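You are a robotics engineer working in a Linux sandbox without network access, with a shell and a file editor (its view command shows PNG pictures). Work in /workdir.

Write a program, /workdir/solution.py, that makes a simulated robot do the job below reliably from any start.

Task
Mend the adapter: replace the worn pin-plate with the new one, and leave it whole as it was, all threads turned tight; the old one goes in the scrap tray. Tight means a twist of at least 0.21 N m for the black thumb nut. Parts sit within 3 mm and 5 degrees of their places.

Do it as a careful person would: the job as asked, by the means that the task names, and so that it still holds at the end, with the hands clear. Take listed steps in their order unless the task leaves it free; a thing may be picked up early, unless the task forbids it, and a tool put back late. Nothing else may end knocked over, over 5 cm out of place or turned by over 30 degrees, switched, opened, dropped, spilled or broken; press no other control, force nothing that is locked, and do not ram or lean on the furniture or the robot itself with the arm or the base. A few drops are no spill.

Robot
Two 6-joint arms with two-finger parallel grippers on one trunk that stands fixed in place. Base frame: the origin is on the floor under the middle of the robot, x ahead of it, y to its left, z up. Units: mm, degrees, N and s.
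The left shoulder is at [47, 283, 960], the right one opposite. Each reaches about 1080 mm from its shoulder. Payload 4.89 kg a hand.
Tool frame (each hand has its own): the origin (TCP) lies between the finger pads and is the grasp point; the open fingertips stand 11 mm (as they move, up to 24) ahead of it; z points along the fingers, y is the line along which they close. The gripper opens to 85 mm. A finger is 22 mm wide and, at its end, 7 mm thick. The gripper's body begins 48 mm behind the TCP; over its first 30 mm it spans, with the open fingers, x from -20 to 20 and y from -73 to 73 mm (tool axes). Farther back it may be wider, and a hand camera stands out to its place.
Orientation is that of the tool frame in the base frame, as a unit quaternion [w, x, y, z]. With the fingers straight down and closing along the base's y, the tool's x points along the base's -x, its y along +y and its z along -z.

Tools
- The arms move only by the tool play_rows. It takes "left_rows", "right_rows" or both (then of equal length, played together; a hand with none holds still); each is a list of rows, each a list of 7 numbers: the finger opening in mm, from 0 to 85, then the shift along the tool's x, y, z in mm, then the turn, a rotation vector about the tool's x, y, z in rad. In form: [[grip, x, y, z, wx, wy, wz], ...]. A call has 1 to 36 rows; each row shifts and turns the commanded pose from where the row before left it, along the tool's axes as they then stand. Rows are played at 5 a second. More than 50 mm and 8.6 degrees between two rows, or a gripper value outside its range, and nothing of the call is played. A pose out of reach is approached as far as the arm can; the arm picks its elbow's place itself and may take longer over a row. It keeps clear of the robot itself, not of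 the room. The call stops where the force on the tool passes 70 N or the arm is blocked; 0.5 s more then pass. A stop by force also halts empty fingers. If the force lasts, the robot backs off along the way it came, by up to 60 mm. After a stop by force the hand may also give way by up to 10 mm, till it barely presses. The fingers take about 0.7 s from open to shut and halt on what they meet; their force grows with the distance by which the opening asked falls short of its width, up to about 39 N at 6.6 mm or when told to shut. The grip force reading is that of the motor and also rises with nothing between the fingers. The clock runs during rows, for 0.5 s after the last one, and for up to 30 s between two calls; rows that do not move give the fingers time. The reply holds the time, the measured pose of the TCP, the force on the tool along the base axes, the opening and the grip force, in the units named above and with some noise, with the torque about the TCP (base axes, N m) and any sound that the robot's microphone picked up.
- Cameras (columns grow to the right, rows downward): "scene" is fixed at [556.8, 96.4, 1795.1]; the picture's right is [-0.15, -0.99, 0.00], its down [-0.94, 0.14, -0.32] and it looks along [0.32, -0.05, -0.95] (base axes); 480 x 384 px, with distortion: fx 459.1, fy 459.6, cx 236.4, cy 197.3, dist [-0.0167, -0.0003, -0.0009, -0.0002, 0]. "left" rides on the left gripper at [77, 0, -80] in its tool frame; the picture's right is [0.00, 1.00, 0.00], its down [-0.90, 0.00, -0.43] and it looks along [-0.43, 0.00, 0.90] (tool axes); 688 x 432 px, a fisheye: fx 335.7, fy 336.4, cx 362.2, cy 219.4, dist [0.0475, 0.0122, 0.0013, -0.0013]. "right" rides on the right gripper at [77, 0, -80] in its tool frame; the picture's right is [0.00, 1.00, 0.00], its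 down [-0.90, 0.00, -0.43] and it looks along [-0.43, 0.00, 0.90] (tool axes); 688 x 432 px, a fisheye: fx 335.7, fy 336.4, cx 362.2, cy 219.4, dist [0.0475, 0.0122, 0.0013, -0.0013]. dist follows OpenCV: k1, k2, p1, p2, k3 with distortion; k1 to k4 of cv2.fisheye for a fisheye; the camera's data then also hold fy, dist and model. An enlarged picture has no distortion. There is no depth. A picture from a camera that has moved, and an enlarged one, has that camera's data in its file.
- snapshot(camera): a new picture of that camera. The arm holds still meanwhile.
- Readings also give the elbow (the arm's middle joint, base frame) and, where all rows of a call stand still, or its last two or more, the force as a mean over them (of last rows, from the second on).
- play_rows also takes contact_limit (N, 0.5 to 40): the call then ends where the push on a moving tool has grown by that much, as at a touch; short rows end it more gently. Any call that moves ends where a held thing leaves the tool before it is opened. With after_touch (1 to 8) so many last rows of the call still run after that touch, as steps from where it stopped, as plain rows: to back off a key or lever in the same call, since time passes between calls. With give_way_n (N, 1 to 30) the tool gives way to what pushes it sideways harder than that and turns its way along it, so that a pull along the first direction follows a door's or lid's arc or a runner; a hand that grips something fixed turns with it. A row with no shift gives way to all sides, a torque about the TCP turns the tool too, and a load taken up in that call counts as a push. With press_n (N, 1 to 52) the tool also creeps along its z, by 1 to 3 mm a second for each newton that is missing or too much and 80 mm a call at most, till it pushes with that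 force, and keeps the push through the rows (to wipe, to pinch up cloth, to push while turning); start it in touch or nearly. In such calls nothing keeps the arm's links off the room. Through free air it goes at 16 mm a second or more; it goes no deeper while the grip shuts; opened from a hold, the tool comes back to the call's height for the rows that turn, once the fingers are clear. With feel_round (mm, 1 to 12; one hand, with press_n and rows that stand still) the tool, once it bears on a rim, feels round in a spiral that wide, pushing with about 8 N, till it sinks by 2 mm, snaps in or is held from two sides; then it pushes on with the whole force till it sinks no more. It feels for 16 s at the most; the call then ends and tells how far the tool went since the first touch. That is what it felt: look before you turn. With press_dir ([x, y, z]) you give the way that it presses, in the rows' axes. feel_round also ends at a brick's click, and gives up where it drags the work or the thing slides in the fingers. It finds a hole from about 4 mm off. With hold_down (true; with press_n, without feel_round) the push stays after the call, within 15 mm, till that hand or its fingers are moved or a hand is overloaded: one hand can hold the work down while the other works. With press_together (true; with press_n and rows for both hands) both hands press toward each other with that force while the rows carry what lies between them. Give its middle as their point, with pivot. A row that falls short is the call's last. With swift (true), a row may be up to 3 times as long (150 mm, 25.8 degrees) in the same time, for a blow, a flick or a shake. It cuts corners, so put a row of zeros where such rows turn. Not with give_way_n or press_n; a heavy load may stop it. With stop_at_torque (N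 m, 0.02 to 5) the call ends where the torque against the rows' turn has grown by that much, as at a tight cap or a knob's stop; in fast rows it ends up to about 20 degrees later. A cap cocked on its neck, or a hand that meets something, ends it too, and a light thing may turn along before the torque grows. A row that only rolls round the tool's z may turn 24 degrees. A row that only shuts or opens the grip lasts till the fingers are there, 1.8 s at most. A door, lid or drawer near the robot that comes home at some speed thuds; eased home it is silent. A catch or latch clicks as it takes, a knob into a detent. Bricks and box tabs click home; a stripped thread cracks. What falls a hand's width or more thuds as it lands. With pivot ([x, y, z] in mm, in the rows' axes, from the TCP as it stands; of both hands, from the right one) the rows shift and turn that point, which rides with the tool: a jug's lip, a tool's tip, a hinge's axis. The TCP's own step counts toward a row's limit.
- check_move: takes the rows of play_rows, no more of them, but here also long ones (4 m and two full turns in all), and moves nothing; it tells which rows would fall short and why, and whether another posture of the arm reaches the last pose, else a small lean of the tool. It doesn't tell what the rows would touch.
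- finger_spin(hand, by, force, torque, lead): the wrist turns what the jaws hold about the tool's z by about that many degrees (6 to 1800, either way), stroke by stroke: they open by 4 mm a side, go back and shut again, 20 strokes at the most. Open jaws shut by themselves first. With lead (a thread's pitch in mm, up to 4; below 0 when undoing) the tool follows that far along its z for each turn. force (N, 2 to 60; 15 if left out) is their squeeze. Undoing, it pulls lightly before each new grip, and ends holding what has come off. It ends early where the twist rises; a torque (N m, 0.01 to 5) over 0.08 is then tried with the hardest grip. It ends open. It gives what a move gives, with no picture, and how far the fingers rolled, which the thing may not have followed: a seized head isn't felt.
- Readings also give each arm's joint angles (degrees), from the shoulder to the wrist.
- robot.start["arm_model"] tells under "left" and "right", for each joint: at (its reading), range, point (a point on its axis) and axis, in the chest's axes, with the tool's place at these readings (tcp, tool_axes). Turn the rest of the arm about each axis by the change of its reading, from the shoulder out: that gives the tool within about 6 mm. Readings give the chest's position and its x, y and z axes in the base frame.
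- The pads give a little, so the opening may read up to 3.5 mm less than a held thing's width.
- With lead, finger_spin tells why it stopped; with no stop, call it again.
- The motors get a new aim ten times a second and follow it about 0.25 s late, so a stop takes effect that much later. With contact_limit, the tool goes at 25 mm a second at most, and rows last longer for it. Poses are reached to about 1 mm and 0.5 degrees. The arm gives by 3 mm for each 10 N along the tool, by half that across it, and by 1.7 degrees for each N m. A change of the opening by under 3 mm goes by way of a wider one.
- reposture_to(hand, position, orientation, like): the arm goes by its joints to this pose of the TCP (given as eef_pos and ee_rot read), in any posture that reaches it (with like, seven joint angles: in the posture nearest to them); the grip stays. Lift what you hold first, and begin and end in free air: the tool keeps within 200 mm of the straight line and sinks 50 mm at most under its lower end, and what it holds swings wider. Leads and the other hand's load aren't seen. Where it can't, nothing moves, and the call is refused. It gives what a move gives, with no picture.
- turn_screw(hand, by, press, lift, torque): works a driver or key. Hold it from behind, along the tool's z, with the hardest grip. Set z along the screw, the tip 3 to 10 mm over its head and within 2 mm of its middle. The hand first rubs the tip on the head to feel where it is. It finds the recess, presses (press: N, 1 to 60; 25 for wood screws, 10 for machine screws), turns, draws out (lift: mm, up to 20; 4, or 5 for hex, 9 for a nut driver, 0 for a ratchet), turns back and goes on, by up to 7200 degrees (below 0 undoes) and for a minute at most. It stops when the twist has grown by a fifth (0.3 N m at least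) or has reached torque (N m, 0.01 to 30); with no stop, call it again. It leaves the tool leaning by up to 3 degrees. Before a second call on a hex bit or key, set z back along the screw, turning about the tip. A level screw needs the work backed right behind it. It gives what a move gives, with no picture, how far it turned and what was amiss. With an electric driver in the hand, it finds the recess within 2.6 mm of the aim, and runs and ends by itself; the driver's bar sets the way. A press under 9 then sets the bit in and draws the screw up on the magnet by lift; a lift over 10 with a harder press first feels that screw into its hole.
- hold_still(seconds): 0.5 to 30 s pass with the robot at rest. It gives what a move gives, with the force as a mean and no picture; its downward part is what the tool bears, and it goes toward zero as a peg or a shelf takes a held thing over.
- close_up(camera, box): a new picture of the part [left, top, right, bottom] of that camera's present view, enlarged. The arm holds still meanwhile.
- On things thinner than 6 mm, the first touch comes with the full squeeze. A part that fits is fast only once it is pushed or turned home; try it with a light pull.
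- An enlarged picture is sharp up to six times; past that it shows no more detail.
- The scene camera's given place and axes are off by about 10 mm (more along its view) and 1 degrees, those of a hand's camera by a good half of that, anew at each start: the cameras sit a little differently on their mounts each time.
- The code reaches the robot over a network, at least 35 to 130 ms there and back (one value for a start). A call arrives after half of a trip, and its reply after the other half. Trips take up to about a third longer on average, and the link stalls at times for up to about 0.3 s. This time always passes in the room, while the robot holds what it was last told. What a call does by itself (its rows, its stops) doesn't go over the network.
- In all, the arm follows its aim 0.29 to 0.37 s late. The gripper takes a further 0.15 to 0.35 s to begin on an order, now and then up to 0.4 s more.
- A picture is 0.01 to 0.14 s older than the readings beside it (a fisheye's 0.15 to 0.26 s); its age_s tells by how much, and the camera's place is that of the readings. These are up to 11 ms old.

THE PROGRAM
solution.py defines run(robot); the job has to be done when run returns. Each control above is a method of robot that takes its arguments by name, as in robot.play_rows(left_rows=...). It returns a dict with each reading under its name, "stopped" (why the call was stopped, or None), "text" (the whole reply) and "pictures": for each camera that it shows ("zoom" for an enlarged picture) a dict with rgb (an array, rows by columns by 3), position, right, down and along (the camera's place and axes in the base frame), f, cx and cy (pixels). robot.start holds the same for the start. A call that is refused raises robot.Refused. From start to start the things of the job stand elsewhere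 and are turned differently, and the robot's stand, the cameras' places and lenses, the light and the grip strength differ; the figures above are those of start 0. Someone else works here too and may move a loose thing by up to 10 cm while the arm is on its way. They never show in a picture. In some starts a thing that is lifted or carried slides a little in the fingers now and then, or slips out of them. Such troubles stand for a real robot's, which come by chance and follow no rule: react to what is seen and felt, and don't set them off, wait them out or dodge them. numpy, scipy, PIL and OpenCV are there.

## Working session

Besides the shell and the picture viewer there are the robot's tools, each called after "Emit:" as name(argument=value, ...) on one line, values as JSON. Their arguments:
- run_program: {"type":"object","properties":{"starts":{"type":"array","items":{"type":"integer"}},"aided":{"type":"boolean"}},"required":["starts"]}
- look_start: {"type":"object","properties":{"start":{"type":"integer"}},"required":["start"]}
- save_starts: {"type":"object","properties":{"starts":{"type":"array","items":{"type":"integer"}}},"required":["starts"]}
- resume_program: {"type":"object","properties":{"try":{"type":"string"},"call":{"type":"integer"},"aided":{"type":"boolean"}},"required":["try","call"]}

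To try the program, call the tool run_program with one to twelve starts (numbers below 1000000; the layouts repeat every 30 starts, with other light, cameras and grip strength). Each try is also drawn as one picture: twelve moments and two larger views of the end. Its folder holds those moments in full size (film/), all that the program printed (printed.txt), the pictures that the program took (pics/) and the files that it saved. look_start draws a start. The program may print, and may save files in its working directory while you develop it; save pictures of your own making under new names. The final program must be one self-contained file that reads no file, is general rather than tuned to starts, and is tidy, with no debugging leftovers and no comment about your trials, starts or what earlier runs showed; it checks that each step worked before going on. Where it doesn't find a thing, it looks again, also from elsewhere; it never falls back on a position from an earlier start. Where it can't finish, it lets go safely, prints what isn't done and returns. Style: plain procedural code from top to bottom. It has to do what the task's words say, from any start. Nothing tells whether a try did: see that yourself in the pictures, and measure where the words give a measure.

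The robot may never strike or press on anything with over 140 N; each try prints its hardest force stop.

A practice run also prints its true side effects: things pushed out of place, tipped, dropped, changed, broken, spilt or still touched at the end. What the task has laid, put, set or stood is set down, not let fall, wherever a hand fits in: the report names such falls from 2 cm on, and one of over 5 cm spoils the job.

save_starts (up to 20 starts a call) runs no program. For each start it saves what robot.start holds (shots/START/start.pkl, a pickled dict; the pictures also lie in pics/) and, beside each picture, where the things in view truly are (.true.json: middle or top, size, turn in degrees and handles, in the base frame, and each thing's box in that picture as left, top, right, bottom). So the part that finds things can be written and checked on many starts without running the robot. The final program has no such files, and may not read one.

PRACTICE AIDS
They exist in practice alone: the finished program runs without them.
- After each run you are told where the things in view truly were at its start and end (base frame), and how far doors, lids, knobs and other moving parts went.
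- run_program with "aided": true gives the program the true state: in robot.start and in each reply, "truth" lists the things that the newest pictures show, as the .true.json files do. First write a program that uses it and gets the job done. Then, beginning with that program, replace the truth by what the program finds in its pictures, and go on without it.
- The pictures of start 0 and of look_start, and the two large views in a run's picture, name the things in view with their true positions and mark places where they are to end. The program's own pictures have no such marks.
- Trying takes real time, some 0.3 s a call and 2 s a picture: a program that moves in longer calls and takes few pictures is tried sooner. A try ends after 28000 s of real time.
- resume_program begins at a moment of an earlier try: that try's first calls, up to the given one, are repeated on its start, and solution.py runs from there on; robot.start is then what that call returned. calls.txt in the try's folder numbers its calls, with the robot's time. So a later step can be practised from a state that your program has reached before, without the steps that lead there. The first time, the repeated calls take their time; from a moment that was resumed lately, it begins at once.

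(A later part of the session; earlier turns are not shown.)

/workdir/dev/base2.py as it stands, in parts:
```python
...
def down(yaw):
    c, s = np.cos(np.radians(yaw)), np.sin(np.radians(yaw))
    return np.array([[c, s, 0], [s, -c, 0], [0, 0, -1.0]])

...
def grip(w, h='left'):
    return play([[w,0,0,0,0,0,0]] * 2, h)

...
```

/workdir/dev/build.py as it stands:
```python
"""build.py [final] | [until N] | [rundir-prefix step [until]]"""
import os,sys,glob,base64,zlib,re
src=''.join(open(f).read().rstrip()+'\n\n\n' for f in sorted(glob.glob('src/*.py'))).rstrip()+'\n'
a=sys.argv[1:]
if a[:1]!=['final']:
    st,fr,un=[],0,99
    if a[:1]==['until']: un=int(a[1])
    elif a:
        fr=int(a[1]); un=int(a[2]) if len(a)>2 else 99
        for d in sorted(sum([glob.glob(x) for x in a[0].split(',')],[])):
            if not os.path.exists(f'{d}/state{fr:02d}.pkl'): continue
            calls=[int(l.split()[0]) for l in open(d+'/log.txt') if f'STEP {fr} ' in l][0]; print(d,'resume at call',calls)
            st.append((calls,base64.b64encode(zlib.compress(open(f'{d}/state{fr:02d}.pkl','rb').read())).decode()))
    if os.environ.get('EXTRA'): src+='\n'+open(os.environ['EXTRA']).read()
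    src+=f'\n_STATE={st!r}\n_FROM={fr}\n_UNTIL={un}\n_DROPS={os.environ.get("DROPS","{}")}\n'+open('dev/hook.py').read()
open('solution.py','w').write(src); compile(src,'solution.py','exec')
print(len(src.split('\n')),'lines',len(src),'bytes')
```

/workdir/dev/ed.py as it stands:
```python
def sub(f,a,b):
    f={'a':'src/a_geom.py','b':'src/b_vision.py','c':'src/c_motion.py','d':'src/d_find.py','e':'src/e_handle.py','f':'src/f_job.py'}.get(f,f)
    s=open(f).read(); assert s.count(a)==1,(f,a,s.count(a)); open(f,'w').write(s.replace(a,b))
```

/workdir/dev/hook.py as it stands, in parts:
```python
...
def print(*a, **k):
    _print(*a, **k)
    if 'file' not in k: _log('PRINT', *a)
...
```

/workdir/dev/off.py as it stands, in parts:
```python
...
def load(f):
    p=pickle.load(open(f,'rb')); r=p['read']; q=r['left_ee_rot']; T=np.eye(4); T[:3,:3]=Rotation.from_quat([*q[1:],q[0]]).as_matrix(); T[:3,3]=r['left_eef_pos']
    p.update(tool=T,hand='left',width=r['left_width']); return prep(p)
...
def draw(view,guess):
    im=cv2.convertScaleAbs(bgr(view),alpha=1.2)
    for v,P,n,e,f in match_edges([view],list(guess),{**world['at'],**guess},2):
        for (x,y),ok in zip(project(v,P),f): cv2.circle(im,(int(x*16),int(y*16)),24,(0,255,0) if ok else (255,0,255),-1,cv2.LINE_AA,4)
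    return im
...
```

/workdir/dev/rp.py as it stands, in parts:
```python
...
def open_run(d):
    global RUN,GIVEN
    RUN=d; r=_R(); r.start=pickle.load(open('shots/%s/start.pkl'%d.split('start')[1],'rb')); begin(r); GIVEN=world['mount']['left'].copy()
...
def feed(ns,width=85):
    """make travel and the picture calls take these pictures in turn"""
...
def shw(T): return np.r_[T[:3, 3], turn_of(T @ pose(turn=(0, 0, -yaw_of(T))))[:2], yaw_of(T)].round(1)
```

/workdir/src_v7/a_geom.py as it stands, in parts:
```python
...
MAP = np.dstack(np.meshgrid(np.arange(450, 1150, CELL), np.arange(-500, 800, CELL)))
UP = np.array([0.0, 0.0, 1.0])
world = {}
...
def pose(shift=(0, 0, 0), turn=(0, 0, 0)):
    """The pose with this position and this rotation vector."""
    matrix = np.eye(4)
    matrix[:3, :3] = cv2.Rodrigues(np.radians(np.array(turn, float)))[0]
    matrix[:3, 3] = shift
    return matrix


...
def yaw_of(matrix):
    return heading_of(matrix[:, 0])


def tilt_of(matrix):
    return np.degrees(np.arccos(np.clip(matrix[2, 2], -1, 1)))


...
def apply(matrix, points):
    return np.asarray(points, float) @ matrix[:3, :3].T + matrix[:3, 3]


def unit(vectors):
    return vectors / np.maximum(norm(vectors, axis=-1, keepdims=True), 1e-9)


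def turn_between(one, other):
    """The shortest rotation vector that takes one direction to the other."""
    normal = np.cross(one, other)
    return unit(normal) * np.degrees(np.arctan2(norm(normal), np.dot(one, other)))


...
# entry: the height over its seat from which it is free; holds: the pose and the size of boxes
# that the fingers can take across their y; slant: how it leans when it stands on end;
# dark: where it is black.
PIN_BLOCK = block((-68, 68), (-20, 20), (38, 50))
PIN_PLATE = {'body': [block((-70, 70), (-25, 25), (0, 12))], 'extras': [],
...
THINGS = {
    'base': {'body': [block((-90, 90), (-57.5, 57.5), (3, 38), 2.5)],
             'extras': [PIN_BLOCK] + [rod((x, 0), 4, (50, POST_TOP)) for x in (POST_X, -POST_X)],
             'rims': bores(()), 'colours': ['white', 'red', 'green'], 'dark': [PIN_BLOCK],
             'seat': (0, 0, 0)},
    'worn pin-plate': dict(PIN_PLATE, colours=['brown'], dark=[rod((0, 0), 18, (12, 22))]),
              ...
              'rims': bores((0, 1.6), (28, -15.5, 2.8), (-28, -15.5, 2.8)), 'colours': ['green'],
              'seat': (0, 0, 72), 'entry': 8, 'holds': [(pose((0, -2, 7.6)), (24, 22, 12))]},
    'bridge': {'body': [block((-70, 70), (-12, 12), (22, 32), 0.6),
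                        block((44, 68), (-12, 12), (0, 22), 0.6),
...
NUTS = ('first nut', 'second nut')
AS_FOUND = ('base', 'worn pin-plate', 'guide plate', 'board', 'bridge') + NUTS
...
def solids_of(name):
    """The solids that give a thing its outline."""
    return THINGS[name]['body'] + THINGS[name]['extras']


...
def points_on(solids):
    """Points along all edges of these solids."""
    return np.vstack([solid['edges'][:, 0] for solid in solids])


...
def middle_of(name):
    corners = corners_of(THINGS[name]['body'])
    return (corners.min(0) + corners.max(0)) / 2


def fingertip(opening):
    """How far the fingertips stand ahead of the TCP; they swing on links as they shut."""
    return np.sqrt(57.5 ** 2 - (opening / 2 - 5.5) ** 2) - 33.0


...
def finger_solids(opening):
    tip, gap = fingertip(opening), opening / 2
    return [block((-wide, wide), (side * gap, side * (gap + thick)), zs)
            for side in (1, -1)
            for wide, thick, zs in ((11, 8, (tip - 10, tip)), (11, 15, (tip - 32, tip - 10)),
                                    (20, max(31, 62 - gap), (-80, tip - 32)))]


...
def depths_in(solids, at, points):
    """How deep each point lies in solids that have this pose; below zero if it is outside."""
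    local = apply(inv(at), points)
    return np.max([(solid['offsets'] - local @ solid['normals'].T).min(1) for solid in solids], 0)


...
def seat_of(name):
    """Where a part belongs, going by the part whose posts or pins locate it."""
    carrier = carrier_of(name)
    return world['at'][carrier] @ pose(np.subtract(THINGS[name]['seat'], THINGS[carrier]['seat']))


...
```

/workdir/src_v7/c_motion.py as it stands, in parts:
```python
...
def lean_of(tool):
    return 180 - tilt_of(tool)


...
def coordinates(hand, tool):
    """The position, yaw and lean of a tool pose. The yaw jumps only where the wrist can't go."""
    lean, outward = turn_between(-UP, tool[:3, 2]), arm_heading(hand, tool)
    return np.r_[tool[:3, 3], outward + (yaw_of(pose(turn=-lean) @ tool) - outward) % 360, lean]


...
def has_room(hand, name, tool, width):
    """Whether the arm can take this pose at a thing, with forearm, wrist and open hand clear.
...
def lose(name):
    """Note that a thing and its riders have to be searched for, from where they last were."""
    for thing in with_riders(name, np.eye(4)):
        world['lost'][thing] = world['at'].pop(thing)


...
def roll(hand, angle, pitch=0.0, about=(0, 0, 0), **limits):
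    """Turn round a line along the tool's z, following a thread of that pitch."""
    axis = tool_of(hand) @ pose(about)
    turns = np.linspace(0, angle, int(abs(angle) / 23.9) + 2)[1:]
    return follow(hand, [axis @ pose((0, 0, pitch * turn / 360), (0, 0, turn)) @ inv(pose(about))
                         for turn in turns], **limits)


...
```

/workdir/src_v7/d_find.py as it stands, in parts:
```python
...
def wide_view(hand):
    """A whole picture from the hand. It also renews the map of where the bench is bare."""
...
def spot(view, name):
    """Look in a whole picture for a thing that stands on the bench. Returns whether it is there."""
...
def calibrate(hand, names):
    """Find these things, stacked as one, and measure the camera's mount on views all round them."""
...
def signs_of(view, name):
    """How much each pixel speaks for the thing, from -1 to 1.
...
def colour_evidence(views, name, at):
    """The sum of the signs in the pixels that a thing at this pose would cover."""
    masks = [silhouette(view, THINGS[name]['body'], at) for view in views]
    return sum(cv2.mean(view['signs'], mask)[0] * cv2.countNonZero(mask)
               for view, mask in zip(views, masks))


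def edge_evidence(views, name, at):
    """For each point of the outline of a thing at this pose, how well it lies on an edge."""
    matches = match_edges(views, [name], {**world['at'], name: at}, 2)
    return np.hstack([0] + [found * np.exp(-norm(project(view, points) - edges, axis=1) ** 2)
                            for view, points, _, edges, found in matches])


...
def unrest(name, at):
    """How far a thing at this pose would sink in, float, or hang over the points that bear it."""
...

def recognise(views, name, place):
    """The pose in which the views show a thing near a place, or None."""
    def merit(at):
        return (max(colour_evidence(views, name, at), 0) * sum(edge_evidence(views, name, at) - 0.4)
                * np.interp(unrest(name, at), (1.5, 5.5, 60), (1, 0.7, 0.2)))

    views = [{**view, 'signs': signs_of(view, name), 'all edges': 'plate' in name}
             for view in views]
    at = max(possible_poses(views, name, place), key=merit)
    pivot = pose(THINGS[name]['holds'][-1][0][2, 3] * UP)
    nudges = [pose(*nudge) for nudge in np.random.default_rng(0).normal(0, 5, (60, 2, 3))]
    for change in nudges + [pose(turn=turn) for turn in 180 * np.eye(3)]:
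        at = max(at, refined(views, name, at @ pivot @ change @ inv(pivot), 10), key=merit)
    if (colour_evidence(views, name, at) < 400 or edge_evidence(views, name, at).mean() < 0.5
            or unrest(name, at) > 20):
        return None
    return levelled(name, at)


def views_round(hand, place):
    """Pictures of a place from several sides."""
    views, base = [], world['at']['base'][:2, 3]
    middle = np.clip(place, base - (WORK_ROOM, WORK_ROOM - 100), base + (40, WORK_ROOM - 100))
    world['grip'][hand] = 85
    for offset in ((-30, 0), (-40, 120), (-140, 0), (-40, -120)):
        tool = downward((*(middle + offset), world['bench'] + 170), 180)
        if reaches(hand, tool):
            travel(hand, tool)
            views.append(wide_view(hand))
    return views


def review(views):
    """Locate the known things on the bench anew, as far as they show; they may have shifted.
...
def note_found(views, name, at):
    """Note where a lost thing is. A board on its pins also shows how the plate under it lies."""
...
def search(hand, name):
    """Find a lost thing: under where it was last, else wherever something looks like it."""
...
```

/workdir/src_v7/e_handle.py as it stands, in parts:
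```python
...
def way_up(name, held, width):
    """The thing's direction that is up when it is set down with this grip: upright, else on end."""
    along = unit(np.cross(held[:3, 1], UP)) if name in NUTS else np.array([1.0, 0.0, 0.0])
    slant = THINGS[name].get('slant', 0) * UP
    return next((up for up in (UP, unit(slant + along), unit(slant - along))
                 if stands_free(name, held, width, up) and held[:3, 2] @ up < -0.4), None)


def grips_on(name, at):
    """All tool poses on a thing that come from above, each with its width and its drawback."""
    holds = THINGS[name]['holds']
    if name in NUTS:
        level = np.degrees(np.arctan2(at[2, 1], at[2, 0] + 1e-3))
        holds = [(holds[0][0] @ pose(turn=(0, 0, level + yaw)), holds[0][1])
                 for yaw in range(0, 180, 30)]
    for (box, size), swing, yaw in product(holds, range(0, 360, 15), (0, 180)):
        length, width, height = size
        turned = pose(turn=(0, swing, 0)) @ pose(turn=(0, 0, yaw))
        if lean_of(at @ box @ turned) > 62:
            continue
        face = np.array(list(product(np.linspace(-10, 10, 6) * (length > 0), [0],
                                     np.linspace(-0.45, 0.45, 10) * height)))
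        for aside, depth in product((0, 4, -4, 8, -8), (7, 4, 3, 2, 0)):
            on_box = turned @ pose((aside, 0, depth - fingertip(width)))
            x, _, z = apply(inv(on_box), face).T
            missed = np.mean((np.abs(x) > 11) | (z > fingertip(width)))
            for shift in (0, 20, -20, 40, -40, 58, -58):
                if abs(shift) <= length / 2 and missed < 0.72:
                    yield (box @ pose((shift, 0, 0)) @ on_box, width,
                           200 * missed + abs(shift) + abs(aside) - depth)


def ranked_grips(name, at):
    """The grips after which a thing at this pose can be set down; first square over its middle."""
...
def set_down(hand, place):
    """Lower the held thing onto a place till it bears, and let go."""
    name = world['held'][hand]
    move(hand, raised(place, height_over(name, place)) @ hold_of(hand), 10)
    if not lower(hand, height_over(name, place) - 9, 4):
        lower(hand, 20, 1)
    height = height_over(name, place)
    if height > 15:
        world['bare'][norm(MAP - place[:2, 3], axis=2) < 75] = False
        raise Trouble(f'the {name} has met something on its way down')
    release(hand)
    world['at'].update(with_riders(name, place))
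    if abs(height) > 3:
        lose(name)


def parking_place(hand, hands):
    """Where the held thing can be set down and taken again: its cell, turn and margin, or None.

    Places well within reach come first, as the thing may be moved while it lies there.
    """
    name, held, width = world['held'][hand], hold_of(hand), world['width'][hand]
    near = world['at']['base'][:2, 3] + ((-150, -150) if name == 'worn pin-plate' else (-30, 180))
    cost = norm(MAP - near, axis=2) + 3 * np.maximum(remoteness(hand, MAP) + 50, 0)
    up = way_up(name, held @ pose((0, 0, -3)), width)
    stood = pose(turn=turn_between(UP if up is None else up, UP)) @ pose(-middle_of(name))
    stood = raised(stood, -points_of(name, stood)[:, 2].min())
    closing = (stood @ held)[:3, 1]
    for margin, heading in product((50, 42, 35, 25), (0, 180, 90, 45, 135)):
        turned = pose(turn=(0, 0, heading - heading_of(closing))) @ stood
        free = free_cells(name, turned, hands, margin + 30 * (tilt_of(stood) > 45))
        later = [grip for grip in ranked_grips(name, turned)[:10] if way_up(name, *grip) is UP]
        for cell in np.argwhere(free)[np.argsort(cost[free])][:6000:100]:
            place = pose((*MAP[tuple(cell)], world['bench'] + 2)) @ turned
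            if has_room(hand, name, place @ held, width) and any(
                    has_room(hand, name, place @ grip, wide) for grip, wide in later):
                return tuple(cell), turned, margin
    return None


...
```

```bash
cd /workdir && cat > dev/s86.py <<'EOF'
exec(open('dev/rp.py').read())
open_run('runs/039_start86')
feed([4,7,8,10,11,14,15,18,19]); calibrate('left',AS_FOUND)
print('base',shw(world['at']['base']))
B=world['bench']; at=world['at']
at['new pin-plate']=seat_of('worn pin-plate')
for n in ('worn pin-plate','guide plate','board','bridge')+NUTS: at.pop(n)
feed([22,25]); spot(wide_view('left'),'scrap tray'); wide_view('left')
at['first nut']=pose((854,286,B)); at['second nut']=pose((776,284,B))
feed([299,302,305,309]); V=[wide_view('left') for _ in range(4)]
print(spot(V[1],'bridge'),spot(V[1],'worn pin-plate'))
review(V)
for n in at: print(n,shw(at[n]))
world['lost']={'guide plate':pose((800,30,B+130),(0,0,90)),'board':pose((800,30,B+140),(0,0,90))}
world['width']['left']=54; world['grip']['left']=65
s={k:v for k,v in world.items() if k not in ('robot','read','lens')}
s['lens']={h:dict(p,rgb=np.zeros_like(p['rgb'])) for h,p in world['lens'].items()}
s['read']={k:v for k,v in world['read'].items() if k!='pictures'}
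pickle.dump(s,open('runs/039_start86/state08.pkl','wb')); open('runs/039_start86/log.txt','w').write('251 543 STEP 8 bring\n')
for n in ('guide plate','board'):
    a=recognise(V,n,np.array([800,30.])); note_found(V,n,a); print(n,apply(a,middle_of(n)),tilt_of(a),yaw_of(a),a[:3,2])
s={k:v for k,v in world.items() if k not in ('robot',)}
pickle.dump(s,open('dev/w86.pkl','wb'))
EOF
time python dev/s86.py
```

```text
base [883.7 105.2 740.1   0.    0.   89.9]
True True
base [883.1 104.4 740.1   0.    0.   89.7]
new pin-plate [883.1 104.4 790.1   0.    0.   89.7]
scrap tray [ 894.3 -206.8  740.1    0.     0.    90. ]
first nut [852.4 285.4 740.1   0.    0.   -0. ]
second nut [774.1 283.9 740.1   0.    0.   -0. ]
bridge [763.3 149.6 740.1   0.    0.   89.4]
worn pin-plate [708.  403.8 740.1   0.    0.   89.9]Traceback (most recent call last):
  File "/workdir/dev/s86.py", line 21, in <module>
    a=recognise(V,n,np.array([800,30.])); note_found(V,n,a); print(n,apply(a,middle_of(n)),tilt_of(a),yaw_of(a),a[:3,2])
                                          ~~~~~~~~~~^^^^^^^
  File "src/d_find.py", line 374, in note_found
    if is_seated(name):
       ~~~~~~~~~^^^^^^
  File "src/a_geom.py", line 307, in is_seated
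    yaws = {'bridge': (0, 180), **dict.fromkeys(NUTS, [yaw_of(inv(seat) @ at)])}.get(name, [0])
                                                              ~~~~~~~~~~^~~~
ValueError: matmul: Input operand 1 does not have enough dimensions (has 0, gufunc core with signature (n?,k),(k,m?)->(n?,m?) requires 1)

real	0m20.171s
user	0m23.799s
sys	0m0.468s
```

```bash
cd /workdir && sed -i '/^for n in (.guide plate.,.board.):$/,$d' dev/s86.py && cat > dev/s86b.py <<'EOF'
exec(open('dev/s86.py').read())
import inspect as I
src=open('src/d_find.py').read(); a=src.index('def recognise'); b=src.index('def views_round')
exec(src[a:b].replace("    if (colour_evidence(views, name, at) < 400","    print(name,apply(at,middle_of(name)),tilt_of(at),yaw_of(at),colour_evidence(views,name,at),edge_evidence(views,name,at).mean(),unrest(name,at)); world['last']=at\n    if (colour_evidence(views, name, at) < 400"))
ims=[]
for place in ((800,30.),(820,40.),(790,20.)):
    a=recognise(V,'guide plate',np.array(place)); ims.append(np.hstack([draw(dict(v,**{'all edges':True}),{'guide plate':world['last']}) for v in V[:2]]))
ims.append(np.hstack([cv2.cvtColor(np.uint8(127+127*signs_of(v,'guide plate')),cv2.COLOR_GRAY2BGR) for v in V[:2]]))
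cv2.imwrite('dev/t.png',np.vstack(ims))
print([v['tool'][:3,3] for v in V])
EOF
time python dev/s86b.py
```

```text
base [883.7 105.2 740.1   0.    0.   89.9]
True True
base [883.1 104.4 740.1   0.    0.   89.7]
new pin-plate [883.1 104.4 790.1   0.    0.   89.7]
scrap tray [ 894.3 -206.8  740.1    0.     0.    90. ]
first nut [852.4 285.4 740.1   0.    0.   -0. ]
second nut [774.1 283.9 740.1   0.    0.   -0. ]
bridge [763.3 149.6 740.1   0.    0.   89.4]
worn pin-plate [708.  403.8 740.1   0.    0.   89.9]
guide plate [885.72 104.38 794.48] 0.0 89.84199327224405 -1402.6917882564012 0.7325173571664662 0.5066543301438742
guide plate [885.72 104.38 794.48] 0.0 89.84199327224405 -1402.6917882564012 0.7325173571664662 0.5066543301438742
guide plate [807.74  32.58 764.3 ] 51.01489286038951 90.90026426863399 23216.013699404662 0.8263841043046819 0.22370044940782918
[array([777.7 ,  32.12, 909.3 ]), array([766.7 , 152.32, 910.01]), array([667.92,  32.58, 910.83]), array([768.01, -88.84, 908.82])]
real	0m41.874s
user	0m45.719s
sys	0m0.475s
```

View /workdir/dev/t.png

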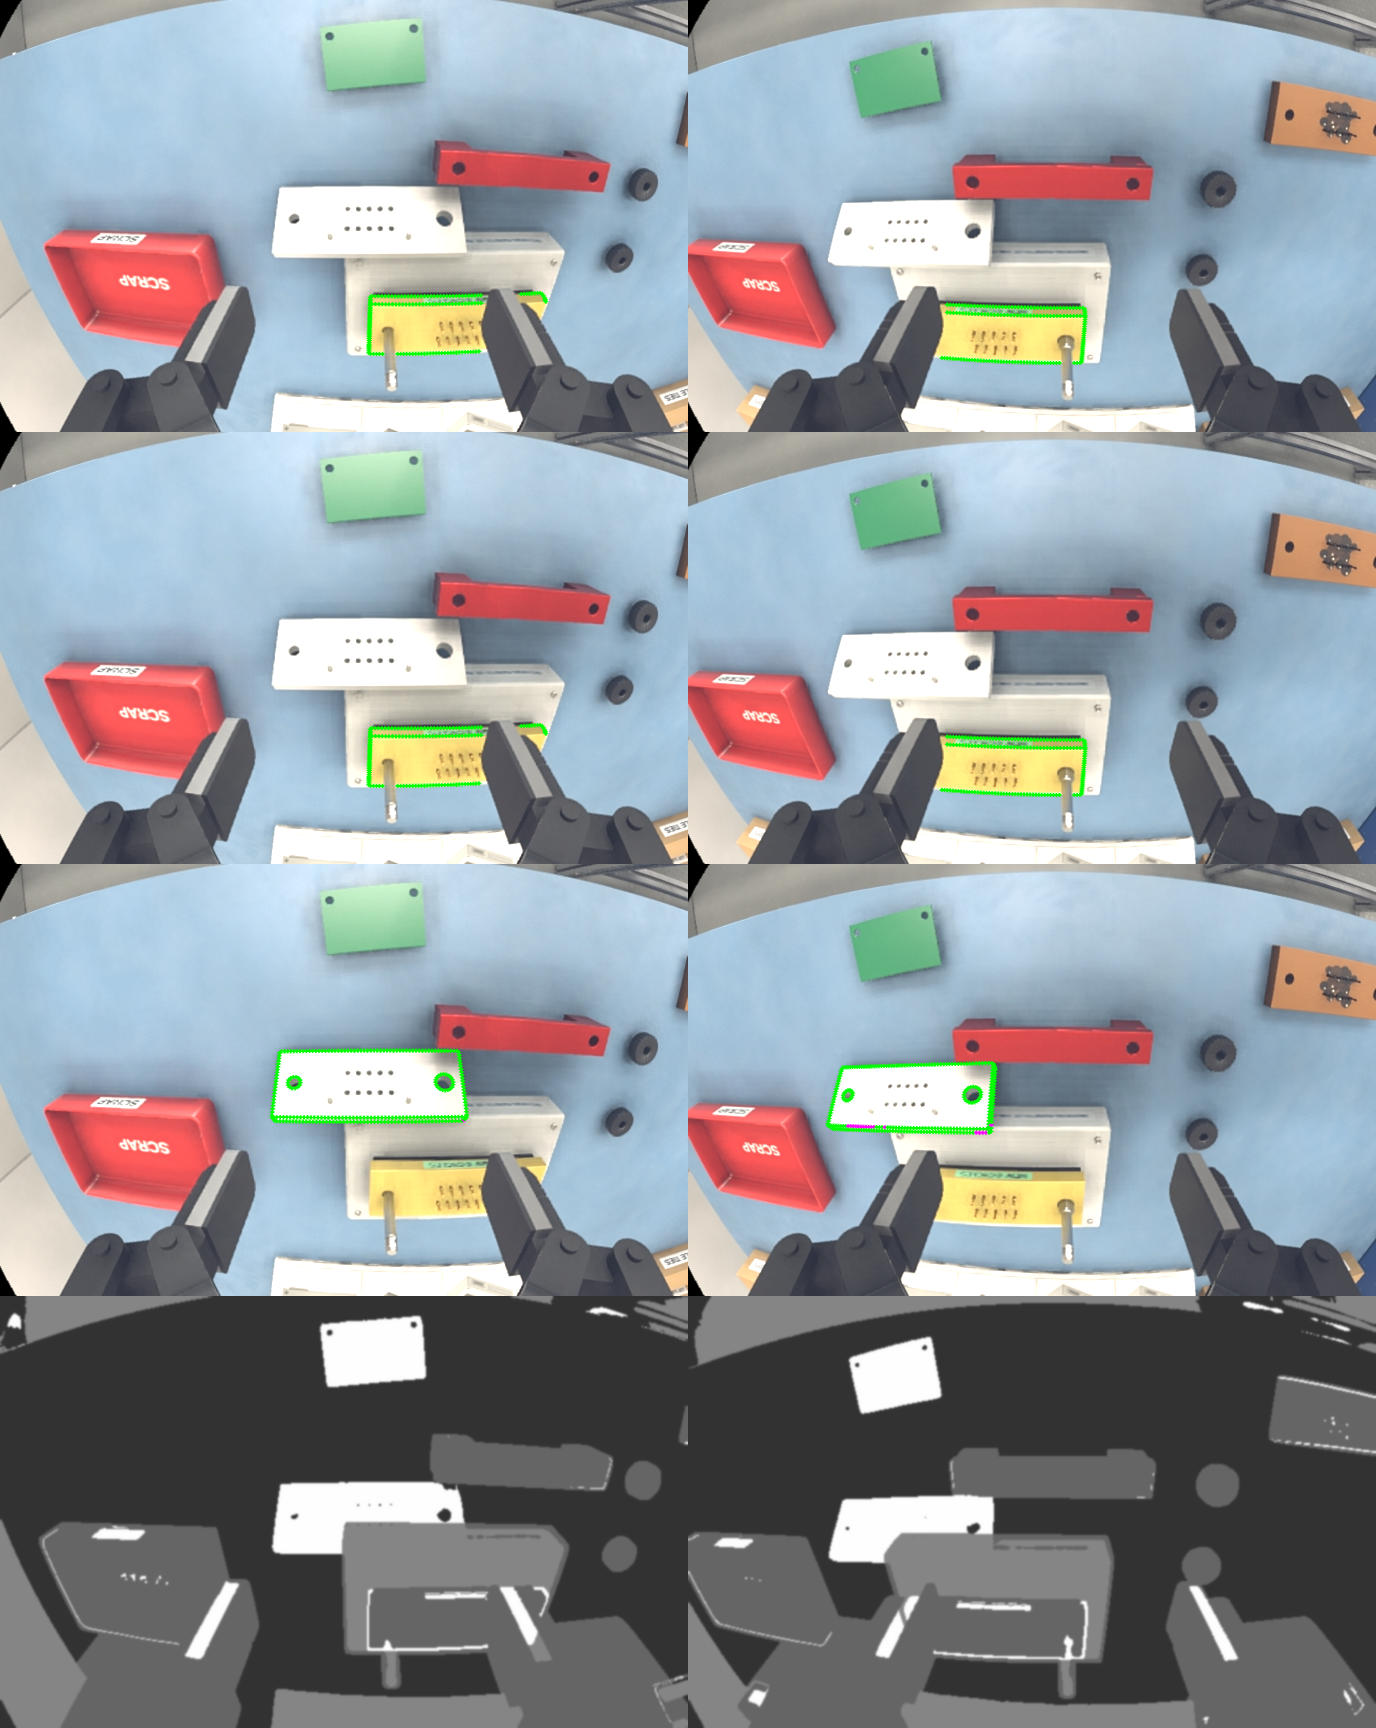

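```bash
cd /workdir && ls -t dev/*.py | head -40 | tr '\n' ' '; echo; grep -l "x\*.pkl\|/x" dev/*.py; ls runs/*/x*.pkl | wc -l; grep -h EXAMINE runs/0[23]*/log.txt | wc -l; for f in $(grep -l "recognise" dev/*.py | xargs ls -t | sed -n 2,6p); do echo "== $f"; head -c 2500 $f; done
```

```text
dev/s86b.py dev/s86.py dev/final_v7.py dev/w9.py dev/extra6.py dev/w8.py dev/extra5.py dev/w2.py dev/w7.py dev/w6.py dev/extra4.py dev/w5.py dev/w4.py dev/extra3.py dev/w3.py dev/w1.py dev/final_v6.py dev/v5.py dev/v4.py dev/hook.py dev/lp.py dev/v2.py dev/v3.py dev/v1.py dev/final_v5.py dev/rc2.py dev/rc.py dev/u7.py dev/extra2.py dev/extra1.py dev/u6.py dev/u5.py dev/bench.py dev/u4.py dev/u3.py dev/u2.py dev/u1.py dev/rp.py dev/final_v4.py dev/real.py 
dev/bench.py
dev/label.py
dev/t10.py
dev/t11.py
dev/t12.py
dev/t13.py
dev/t14.py
dev/t9.py
dev/u4.py
dev/u5.py
dev/u7.py
dev/v2.py
dev/v4.py
dev/xs.py
1187
282
== dev/final_v7.py
"""Replace the worn pin-plate of the board adapter and put the old one in the scrap tray.

Things are located by fitting their outlines to pictures from the hand cameras, whose mounts
are measured first. A pose is a 4 x 4 matrix; lengths are in mm and angles in degrees.
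"""
from contextlib import suppress
from functools import lru_cache
from itertools import product

import cv2
import numpy as np
from numpy.linalg import inv, norm
from scipy.ndimage import map_coordinates
from scipy.optimize import minimize
from scipy.spatial import KDTree
from scipy.spatial.transform import Rotation

WORKER, HELPER = 'left', 'right'    # the hand on the adapter's side, and that on the tray's
RESTS = {WORKER: (600, 380, 1080), HELPER: (550, -380, 1080)}
LOOKOUTS = {WORKER: ((750, 280), (750, 50), (780, 480), (640, 250)),
            HELPER: ((740, 0), (800, -200), (640, -200))}
BENCH_GUESS = 740.0      # usual bench height; the real one is measured
POST_X = 56.0            # the posts stand this far from the adapter's middle
POST_TOP = 115.0
TRAY_FLOOR = 4.0
THREAD = 7.0             # how far a nut runs on its thread
PITCH = 1.25
ARM_LENGTH = 817.0       # upper arm and forearm together
REACH = 865.0            # a hand works on the bench up to this far from under its shoulder
WRIST_LINK = 100.0       # between two joints of the wrist
HAND_LENGTH = 242.0      # from the last of them to the TCP
WRIST = 167.0            # how far the wrist is rolled either way
TWIST_AIM = 0.34         # N m
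TWIST_ENOUGH = 0.27      # N m: the 0.21 asked for, and the sensor's noise
CLEAR = 10.0             # kept over other things on the way
HOVER = 25.0             # the last look before a grip is taken from this much higher
FINGER_PLAY = 11.0       # the fingers open this much wider than what they take
WORK_ROOM = 400.0        # the hands work no farther than this from the adapter
CABINET = 590.0          # from the adapter to the cabinet at its left
SIDE_BENCH = (-370, 430, 170)   # from the adapter to the top corner of the next bench
MOVED = 135.0            # a thing that someone has moved is sought within this distance
GOOD_FIT = 0.6           # share of a thing's outline that a picture has to confirm
SURE_FIT = 0.7           # the same for a thing that could be anywhere

# The least and the most of hue, saturation and brightness, once the bench has its usual colour.
BENCH_COLOUR = (105, 126, 150)
COLOURS = {'bench': ((195, 0.19, 75), (232, 0.5, 400)), 'white': ((-60, 0, 95), (300, 0.17== dev/final_v6.py
"""Replace the worn pin-plate of the board adapter and put the old one in the scrap tray.

Things are located by fitting their outlines to pictures from the hand cameras, whose mounts
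are measured first. A pose is a 4 x 4 matrix; lengths are in mm and angles in degrees.
"""
from contextlib import suppress
from functools import lru_cache
from itertools import product

import cv2
import numpy as np
from numpy.linalg import inv, norm
from scipy.ndimage import map_coordinates
from scipy.optimize import minimize
from scipy.spatial import KDTree
from scipy.spatial.transform import Rotation

WORKER, HELPER = 'left', 'right'    # the hand on the adapter's side, and that on the tray's
RESTS = {WORKER: (600, 380, 1080), HELPER: (550, -380, 1080)}
LOOKOUTS = {WORKER: ((750, 280), (750, 50), (780, 480), (640, 250)),
            HELPER: ((740, 0), (800, -200), (640, -200))}
BENCH_GUESS = 740.0      # usual bench height; the real one is measured
POST_X = 56.0            # the posts stand this far from the adapter's middle
POST_TOP = 115.0
TRAY_FLOOR = 4.0
THREAD = 7.0             # how far a nut runs on its thread
PITCH = 1.25
ARM_LENGTH = 817.0       # upper arm and forearm together
REACH = 865.0            # a hand works on the bench up to this far from under its shoulder
WRIST_LINK = 100.0       # between two joints of the wrist
HAND_LENGTH = 242.0      # from the last of them to the TCP
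WRIST = 167.0            # how far the wrist is rolled either way
TWIST_AIM = 0.34         # N m
TWIST_ENOUGH = 0.27      # N m: the 0.21 asked for, and the sensor's noise
CLEAR = 10.0             # kept over other things on the way
HOVER = 25.0             # the last look before a grip is taken from this much higher
FINGER_PLAY = 11.0       # the fingers open this much wider than what they take
WORK_ROOM = 400.0        # the hands work no farther than this from the adapter
MOVED = 135.0            # a thing that someone has moved is sought within this distance
GOOD_FIT = 0.6           # share of a thing's outline that a picture has to confirm
SURE_FIT = 0.7           # the same for a thing that could be anywhere

# The least and the most of hue, saturation and brightness, once the bench has its usual colour.
BENCH_COLOUR = (105, 126, 150)
COLOURS = {'bench': ((195, 0.19, 75), (232, 0.5, 400)), 'white': ((-60, 0, 95), (300, 0.17, 400)),
           'red': ((-20, 0.42, 50), (6, 1, 400)), 'brown': ((4, 0.18, 45), (38, 0.7, 400)),
           'yellow': ((39, 0.25, 90), (70, 1, 400)), 'gre== dev/hook.py


# ======== development hook
import pickle as _pk, time as _tm, base64 as _b64, zlib as _zl, sys as _sys
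np.set_printoptions(suppress=True, precision=2, linewidth=200)
_G = dict(n=0, pic=0, step=0, t0=_tm.time(), truth={}, log=[], depth=0)
def _log(*a):
    with open('log.txt', 'a') as f: print('%4d %6.1f' % (_G['n'], world.get('read', {}).get('time', 0)), *a, file=f)
def _show(T): return np.r_[T[:3, 3], turn_of(T @ pose(turn=(0, 0, -yaw_of(T))))[:2], yaw_of(T)].round(2)
_print = print
def print(*a, **k):
    _print(*a, **k)
    if 'file' not in k: _log('PRINT', *a)
_call = call
def _maybe_drop(k):
    h = 'right' if 'right_rows' in k else 'left'
    if not _DROPS or h not in world['held']: return
    if 'plan' not in _G:
        _G['rng'] = np.random.default_rng(int(world['mount']['left'][:3, 3].sum() * 1e5) % 100003)
        _G['plan'] = set(_G['rng'].choice(_DROPS['steps'], _DROPS['n'], replace=False).tolist()); _log('DROPPLAN', _G['plan'])
    if _G['step'] in _G['plan']:
        _G['plan'].discard(_G['step']); rows = k[h + '_rows']; i = _DROPS.get('row', _G['rng'].integers(max(1, len(rows) - 2)))
        k[h + '_rows'] = rows[:i] + [[min(85, world['width'][h] + 14)] + r[1:] for r in rows[i:i + 3]]; _log('DROP row', i, 'of', len(rows))
def call(control, **k):
    if _tm.time() - _G['t0'] > 4200 or world['read'].get('time', 0) > 2600: _log('GUARD'); raise SystemExit
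    if control == 'play_rows' and _sys._getframe(2).f_code.co_name == 'travel': _maybe_drop(k)
    r = _call(control, **k); _G['n'] += 1
    for t in r.get('truth', []):
        if 'centre' in t: _G['truth'].setdefault(t['name'], [])
    if 'truth' in r: _G['last'] = r['truth']
    if control in ('play_rows', 'hold_still'):
        h = 'right' if 'right_rows' in k else 'left'
        extra = [l for l in r['text'].split('\n') if not l.startswith(('left', 'right', 'chest', 'time'))]
        _log('  ', _sys._getframe(2).f_code.co_name, _sys._getframe(3).f_code.co_name, h[0], len(k.get(h + '_rows', [])), r[h + '_eef_pos'], coordinates(h, tool_of(h))[3:6].round(1), 'q', r[h + '_joint angles'][6], 'F', r[h + '_ft_force'], 'Mz', r[h + '_moment'][2], 'w', r[h + '_width'], *[e[:400] for e in extra])
    if control == 'check_move' and 'fall short' in r['text']: _log('   check:', r['text'][:100])
    return r
def _overlay(view, guess, tag):
    im = cv2.convertScaleAbs(view['rgb'][..., ::-1].copy(), alpha=1.2)
    if guess:
        for v, P, n, e, f in match_edges([view], list(guess), {**world['at'], == dev/final_v5.py
"""Replace the worn pin-plate of the board adapter and put the old one in the scrap tray.

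Things are located by fitting their outlines to pictures from the hand cameras, whose mounts
are measured first. A pose is a 4 x 4 matrix; lengths are in mm and angles in degrees.
"""
from contextlib import suppress
from functools import lru_cache
from itertools import product

import cv2
import numpy as np
from numpy.linalg import inv, norm
from scipy.ndimage import map_coordinates
from scipy.optimize import minimize
from scipy.spatial import KDTree
from scipy.spatial.transform import Rotation

WORKER, HELPER = 'left', 'right'    # the hand on the adapter's side, and that on the tray's
RESTS = {WORKER: (600, 380, 1080), HELPER: (550, -380, 1080)}
LOOKOUTS = {WORKER: ((750, 280), (750, 50), (780, 480), (640, 250)),
            HELPER: ((740, 0), (800, -200), (640, -200))}
BENCH_GUESS = 740.0      # usual bench height; the real one is measured
POST_X = 56.0            # the posts stand this far from the adapter's middle
POST_TOP = 115.0
TRAY_FLOOR = 4.0
THREAD = 7.0             # how far a nut runs on its thread
PITCH = 1.25
ARM_LENGTH = 817.0       # upper arm and forearm together
WRIST_LINK = 100.0       # between two joints of the wrist
HAND_LENGTH = 242.0      # from the last of them to the TCP
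WRIST = 167.0            # how far the wrist is rolled either way
TWIST_AIM = 0.34         # N m
TWIST_ENOUGH = 0.27      # N m: the 0.21 asked for, and the sensor's noise
CLEAR = 10.0             # kept over other things on the way
HOVER = 25.0             # the last look before a grip is taken from this much higher
FINGER_PLAY = 11.0       # the fingers open this much wider than what they take
WORK_ROOM = 400.0        # the hands work no farther than this from the adapter
MOVED = 135.0            # a thing that someone has moved is sought within this distance
GOOD_FIT = 0.6           # share of a thing's outline that a picture has to confirm
SURE_FIT = 0.7           # the same for a thing that could be anywhere

# The least and the most of hue, saturation and brightness, once the bench has its usual colour.
BENCH_COLOUR = (105, 126, 150)
COLOURS = {'bench': ((195, 0.19, 75), (232, 0.5, 400)), 'white': ((-60, 0, 95), (300, 0.17, 400)),
           'red': ((-20, 0.42, 50), (6, 1, 400)), 'brown': ((4, 0.18, 45), (38, 0.7, 400)),
           'yellow': ((39, 0.25, 90), (70, 1, 400)), 'green': ((120, 0.22, 40), (185, 1, 400)),
           'grey': ((-60, 0, 0), (300, 0.29, 92)), 'b== dev/bench.py
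"""bench.py part tag [regex] : recogniser on all recorded cases"""
exec(open('dev/xs.py').read())
import re
if os.environ.get('PATCH'): exec(open(os.environ['PATCH']).read())
def cases():
    for f in sorted(glob.glob('dev/x34/x*.pkl')): yield f,(lambda f=f:loadx(f))
    for c in CASES: yield path(c),(lambda c=c:case(c))
    if not os.path.exists('dev/more.pkl'):
        out=[];seen=set()
        for f in sorted(glob.glob('runs/01[6-9]*/x*.pkl')+glob.glob('runs/02*/x*.pkl')):
            d=loadx(f); tr=d['truth'] and truth_of(d,d['name'])
            if not tr or norm(np.subtract(tr['centre'][:2],d['place']))>150 or tr['centre'][2]<730: continue
            k=(f.split('/')[1],d['name'],tuple(np.round(np.array(tr['centre'])/4)))
            if k not in seen and sum(s[:2]==k[:2] for s in seen)<3: seen.add(k); out.append(f)
        pickle.dump(out,open('dev/more.pkl','wb'))
    for f in pickle.load(open('dev/more.pkl','rb')): yield f,(lambda f=f:loadx(f))
L=list(cases())
i=0
for f,ld in L:
    d=ld(); name=d['name']; tr=truth_of(d,name)
    if len(sys.argv)>3 and not re.search(sys.argv[3],name+' '+f): continue
    if name=='board' and 'guide plate' not in world['at']:
        g=LAB.get(f[5:-4].replace('/x','/'),{}).get('guide plate')
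        if g is None: continue
        world['at']['guide plate']=g
    i+=1
    if i%2!=int(sys.argv[1]): continue
    t=time.time(); at=recognise(d['views'],name,d['place']); t=time.time()-t
    if not tr: s='notruth'
    elif at is None: s='BAD None'
    else:
        dc=norm(apply(at,(0,0,HZ[name]))-tr['centre']); dt=tilt_of(at)-tr['tilt']; dy=(yaw_of(at)-tr['yaw'])%360-180
        if name=='bridge': dy=(dy+90)%180-90
        if name in NUTS or tr['tilt']>60: dy=0
        s='%s d %4.1f dt %4.0f dy %4.0f (tilt %3.0f) e %.2f'%('ok ' if dc<3 and abs(dt)<6 and abs(dy)<8 else 'BAD',dc,dt,dy,tr['tilt'],edge_evidence(d['views'],name,at).mean())
    print('%-28s %-15s'%(f[5:-4],name),s,'%.0fs'%t,flush=True)
```

```bash
cd /workdir && cat > dev/e1.py <<'EOF'
exec(open('dev/ed.py').read())
sub('a',"""              'seat': (0, 0, 72), 'entry': 8, 'holds': [(pose((0, -2, 7.6)), (24, 22, 12))]},
""","""              'seat': (0, 0, 72), 'entry': 8, 'slant': 0.38,
              'holds': [(pose((0, -2, 7.6)), (24, 22, 12)), (pose((0, 0, 0.8)), (68, 44, 1.6))]},
""")
sub('a',"""# that the fingers can take across their y; slant: how it leans when it stands on end;
# dark: where it is black.
""","""# that the fingers can take across their y; slant: how it leans when it is set on end (the bridge
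# stands so, the board tips over right way up); dark: where it is black.
""")
sub('e',"""    holds = THINGS[name]['holds']
    if name in NUTS:
        level""","""    holds, own = THINGS[name]['holds'], points_on(solids_of(name))
    if name in NUTS:
        level""")
sub('e',"""        if lean_of(at @ box @ turned) > 62:
            continue
""","""        shallow = box @ turned @ pose(-fingertip(width) * UP)
        if lean_of(at @ shallow) > 62 or depths_in(finger_solids(width), shallow, own).max() > 0.5:
            continue
""")
sub('e',"""    if abs(height) > 3:
        lose(name)
""","""    if abs(height) > 3 or unrest(name, place) > 5:
        lose(name)
""")
EOF
python dev/e1.py; cat > dev/s86c.py <<'EOF'
exec(open('dev/s86.py').read())
for n in ('guide plate','board'):
    a=recognise(V,n,np.array([790,20.])); note_found(V,n,a); print(n,apply(a,middle_of(n)),tilt_of(a),yaw_of(a),a[:3,2])
pickle.dump({k:v for k,v in world.items() if k not in ('robot',)},open('dev/w86.pkl','wb'))
pickle.dump(V,open('dev/v86.pkl','wb'))
EOF
python dev/s86c.py | tail -2
cat > dev/s86d.py <<'EOF'
exec(open('dev/off.py').read())
world.update(pickle.load(open('dev/w86.pkl','rb')))
def reaches(h,e): return True
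n='board'; A=world['at'][n]
for yaw in range(0,180,30):
    world['held']={}; at=world['at'][n]=A@pose(turn=(0,0,yaw))
    t=time.time(); R=ranked_grips(n,at)
    ok=[(h,w) for h,w in R if has_room('left',n,at@h,w)]
    print(yaw,len(R),len(ok),'%.1f'%(time.time()-t))
    if not ok: continue
    h,w=ok[0]; T=at@h
    world['read']['left_eef_pos']=T[:3,3]; world['read']['left_ee_rot']=np.roll(Rotation.from_matrix(T[:3,:3]).as_quat(),1); world['width']['left']=w; world['held']['left']=n
    t=time.time(); r=parking_place('left',('left',))
    print('   tip',apply(h,(0,0,fingertip(w))),w,coordinates('left',T),'%.1f'%(time.time()-t))
    if r: P=pose((*MAP[r[0]],world['bench']))@r[1]; print('   park',P[:3,3],tilt_of(P),r[2],coordinates('left',P@h),'unrest',unrest(n,P))
EOF
python dev/s86d.py
```

```text
guide plate [807.74  32.58 764.3 ] 51.01489286038951 90.90026426863399 [-0.78 -0.01  0.63]
board [688.78  33.96 752.76] 180.0 96.09212608681904 [ 0.  0. -1.]
0 24 12 0.2
   tip [11.94  0.    0.84] 44 [685.48  64.85 763.76 276.09 -59.66  -6.37   0.  ] 3.0
   park [852.5  366.75 771.97] 69.19320898728877 25 [852.5  346.18 797.38 270.    50.81  -0.     0.  ] unrest 10.916473388671875
30 24 12 0.2
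   tip [-11.94   0.     0.84] 44 [676.19   5.56 763.76  66.09  54.85 -24.32   0.  ] 3.2
   park [852.5  366.75 771.97] 69.19320898728877 25 [852.5  346.18 797.38 270.    50.81  -0.     0.  ] unrest 10.916473388671875
60 24 12 0.1
   tip [-11.94   0.     0.84] 44 [663.68  15.66 763.76  36.09  35.35 -48.48   0.  ] 3.3
   park [852.5  366.75 771.97] 69.19320898728877 25 [852.5  346.18 797.38 270.    50.81  -0.     0.  ] unrest 10.916473388671875
90 24 12 0.1
   tip [-11.94   0.     0.84] 44 [657.89  30.66 763.76   6.09   6.37 -59.66   0.  ] 3.2
   park [852.5  366.75 771.97] 69.19320898728877 25 [852.5  346.18 797.38 270.    50.81  -0.     0.  ] unrest 10.916473388671875
120 24 0 0.1
150 24 12 0.1
   tip [-11.94   0.     0.84] 44 [670.48  59.06 763.76 306.09 -48.48 -35.35   0.  ] 3.2
   park [852.5  366.75 771.97] 69.19320898728877 25 [852.5  346.18 797.38 270.    50.81  -0.     0.  ] unrest 10.916473388671875
```

```bash
cd /workdir && cat > dev/e2.py <<'EOF'
exec(open('dev/ed.py').read())
sub('e','''    """The thing's direction that is up when it is set down with this grip: upright, else on end."""
''','''    """The thing's direction that is up when it is set down with this grip.

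    It is set upright, else on end, else upside down.
    """
''')
sub('e',"(UP, unit(slant + along), unit(slant - along))","(UP, unit(slant + along), unit(slant - along), -UP)")
sub('e',"""        later = [grip for grip in ranked_grips(name, turned)[:10] if way_up(name, *grip) is UP]
""","""        later = [grip for grip in ranked_grips(name, turned)[:10]
                 if way_up(name, *grip)[2] >= min(stood[2, 2] + 0.95, 1)]
""")
EOF
python dev/e2.py; python dev/s86d.py | tail -7; grep -h EXAMINE runs/0*/log.txt | python -c "
import sys,re
s=set()
for l in sys.stdin:
    m=re.search(r'EXAMINE \d+ ([a-z -]+) \[',l); t=re.findall(r'\(\[([^]]*)\], ([-\d.]+), ([-\d.]+)\)',l)
    for c,y,tl in t:
        if float(tl)>100: s.add((m.group(1),c,tl))
for x in sorted(s): print(x)"; python dev/build.py runs/039_start86 8 9
```

```text
   tip [-11.94   0.     0.84] 44 [657.89  30.66 763.76   6.09   6.37 -59.66   0.  ] 3.4
   park [852.5  366.75 771.97] 69.19320898728877 25 [852.5  346.18 797.38 270.    50.81  -0.     0.  ] unrest 10.916473388671875
120 850 338 1.8
   tip [0.  0.  7.8] 44 [688.78  33.96 767.84 156.09   0.    -0.     0.  ] 1.9
150 850 772 3.8
   tip [-11.94   0.     0.84] 44 [670.48  59.06 763.76 306.09 -48.48 -35.35   0.  ] 3.3
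   park [852.5  366.75 771.97] 69.19320898728877 25 [852.5  346.18 797.38 270.    50.81  -0.     0.  ] unrest 10.916473388671875
('board', '710.0, 17.0, 749.0', '169')
('board', '735.0, 209.0, 754.0', '137')
('bridge', '838.0, 153.0, 794.0', '180')
('first nut', '715.0, 311.0, 748.0', '180')
('first nut', '718.0, 204.0, 748.0', '180')
('first nut', '772.0, 210.0, 756.0', '133')
('first nut', '781.0, 377.0, 748.0', '180')
('first nut', '791.0, 323.0, 748.0', '180')
('guide plate', '730.0, 209.0, 759.0', '137')
('guide plate', '768.0, 25.0, 746.0', '169')
('second nut', '1186.0, 2931.0, 8.0', '180')
('second nut', '747.0, 50.0, 748.0', '180')
('second nut', '785.0, 88.0, 786.0', '180')
('second nut', '797.0, 21.0, 748.0', '180')
('worn pin-plate', '734.0, 4.0, 751.0', '180')
('worn pin-plate', '735.0, 5.0, 751.0', '180')
('worn pin-plate', '736.0, 4.0, 751.0', '180')
('worn pin-plate', '736.0, 5.0, 751.0', '180')
('worn pin-plate', '737.0, 6.0, 751.0', '180')
('worn pin-plate', '754.0, -76.0, 751.0', '180')
('worn pin-plate', '842.0, 149.0, 790.0', '176')
runs/039_start86 resume at call 251
1727 lines 89282 bytes
```

```bash
cd /workdir && cat > dev/e3.py <<'EOF'
exec(open('dev/ed.py').read())
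sub('a','''    """The shortest rotation vector that takes one direction to the other."""
    normal = np.cross(one, other)
''','''    """The shortest rotation vector that takes one direction to the other; down to up, about x."""
    normal = np.cross(one, other) + (1e-8, 0, 0)
''')
EOF
python dev/e3.py; python dev/s86d.py | tail -7; python dev/build.py runs/039_start86 8 9; cat dev/xs.py
cat > dev/p1.py <<'EOF'
src=open('src/d_find.py').read(); a=src.index('def recognise'); b=src.index('def views_round')
s=src[a:b].replace("sum(edge_evidence(views, name, at) - 0.4)","np.logaddexp(0, sum(edge_evidence(views, name, at) - 0.4) / 20)")
exec(s)
EOF
(export OMP_NUM_THREADS=1; cp -r src /tmp/src_snap; PATCH=dev/p1.py nohup python dev/bench.py 0 p1 > dev/b_p1_0.txt 2>&1 &
 PATCH=dev/p1.py nohup python dev/bench.py 1 p1 > dev/b_p1_1.txt 2>&1 & ) ; ls -t dev/*.txt | head
```

```text
   park [852.5  366.75 771.97] 69.19320898728877 25 [852.5  346.18 797.38 270.    50.81   0.     0.  ] unrest 10.916473388671875
120 850 338 1.8
   tip [0.  0.  7.8] 44 [688.78  33.96 767.84 156.09   0.    -0.     0.  ] 0.2
   park [827.5 465.  753.7] 180.0 50 [827.5  465.   767.98  90.     0.     0.     0.  ] unrest 0.0
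150 850 772 3.8
   tip [-11.94   0.     0.84] 44 [670.48  59.06 763.76 306.09 -48.48 -35.35   0.  ] 3.4
   park [852.5  366.75 771.97] 69.19320898728877 25 [852.5  346.18 797.38 270.    50.81   0.     0.  ] unrest 10.916473388671875
runs/039_start86 resume at call 251
1727 lines 89318 bytes
exec(open('dev/off.py').read())
TN = {'base': 'adapter base', 'worn pin-plate': 'worn pin-plate', 'new pin-plate': 'pin-plate', 'guide plate': 'white guide plate', 'board': 'green reference board', 'bridge': 'red hold-down bridge', 'first nut': 'black thumb nut', 'second nut': 'black thumb nut', 'scrap tray': 'scrap tray'}
def loadx(f):
    d=pickle.load(open(f,'rb'))
    for v in d['views']: v['rgb']=cv2.imdecode(v['png'],1); prep(v)
    world.update(d['world']); return d
HZ={'worn pin-plate':11,'new pin-plate':11,'guide plate':9,'board':6.8,'bridge':16,'first nut':8,'second nut':8}
CASES='''012_start20/015 012_start20/016 015_start12/007 015_start12/010 015_start12/018 015_start12/031 015_start12/038 015_start12/081 015_start12/040 015_start12/078
015_start13/010 015_start13/014 015_start13/041 015_start13/042 015_start13/063 015_start15/007 015_start15/026 015_start19/013 015_start19/015 015_start19/029 015_start19/043 015_start19/045
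015_start21/016 015_start21/018 015_start21/327 015_start22/016 015_start22/018 015_start23/019 015_start23/033 015_start23/053 015_start6/010 015_start6/016 015_start6/025 015_start6/027
015_start7/019 015_start7/043 015_start7/055 015_start7/091 015_start8/007 015_start8/010 015_start8/020 015_start8/032 015_start8/034'''.split()
def path(c): return 'runs/'+c.replace('/','/x')+'.pkl'
def truth_of(d,name):
    tr=[t for t in d['truth'] if t['name']==TN[name] and 'centre' in t and not any(o in NUTS and norm(a[:2,3]-t['centre'][:2])<8 for o,a in world['at'].items() if name in NUTS)]
    return tr[0] if tr else None
import os
LAB=pickle.load(open('dev/labels.pkl','rb')) if os.path.exists('dev/labels.pkl') else {}
def case(c):
    d=loadx(path(c))
    if c=='015_start15/026': world['at'].update(with_riders('base',pose((834.9,105.1,739.84),(0,0,90))))
    if d['name'] in('guide plate','board'):
        for n in ('guide plate','board'):
            if n in world['at']: world['lost'][n]=world['at'].pop(n)
            world['lost'][n]=pose((*d['place'],800),(0,0,90))
    if c=='015_start7/091': LAB[c]={'first nut':pose((706.3,256.5,756),(180,0,0))}
    return d
dev/b_stab.txt
dev/b_crease.txt
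dev/b_base.txt
```

Emit:
resume_program(try="039_start86", call=251, aided=true)

```text
start 86: the program ran to its end; ended at 686 s after 60 calls; force stops 0; side effects: none; picture: runs/041_start86/film.png
truly, at the start (base frame, mm): pin-plate middle [853.0, 435.0, 751.0], turned -12.0 degrees; white guide plate middle [885.0, 105.0, 811.0], turned -90.0 degrees; green reference board middle [885.0, 105.0, 819.0], turned -90.0 degrees; red hold-down bridge middle [885.0, 105.0, 828.0], turned -90.0 degrees; black thumb nut middle [885.0, 161.0, 852.0], turned -90.0 degrees; black thumb nut middle [885.0, 49.0, 852.0], turned -90.0 degrees; worn pin-plate middle [885.0, 105.0, 801.0], turned -90.0 degrees; scrap tray top [895.0, -205.0, 744.0], turned -90.0 degrees; white weighing cup middle [410.0, 710.0, 930.0], turned 0.0 degrees; scrap tray middle [895.0, -205.0, 757.0], turned -90.0 degrees
truly, at the end (base frame, mm): pin-plate middle [885.0, 105.0, 801.0], turned -90.0 degrees; white guide plate middle [807.0, 33.0, 767.0], turned -89.0 degrees; green reference board middle [691.0, 34.0, 747.0], turned -84.0 degrees; red hold-down bridge middle [765.0, 150.0, 756.0], turned -91.0 degrees; black thumb nut middle [854.0, 286.0, 748.0], turned -162.0 degrees; black thumb nut middle [776.0, 284.0, 748.0], turned -154.0 degrees; worn pin-plate middle [710.0, 395.0, 751.0], turned -90.0 degrees; scrap tray top [895.0, -205.0, 744.0], turned -90.0 degrees
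Stopped: the guide plate is nowhere to be seen. Not done: fit the guide plate; fit the board; fit the bridge; fit the second nut; fit the first nut; pass the worn pin-plate to the other hand; check the adapter; put the worn pin-plate in the scrap tray
```

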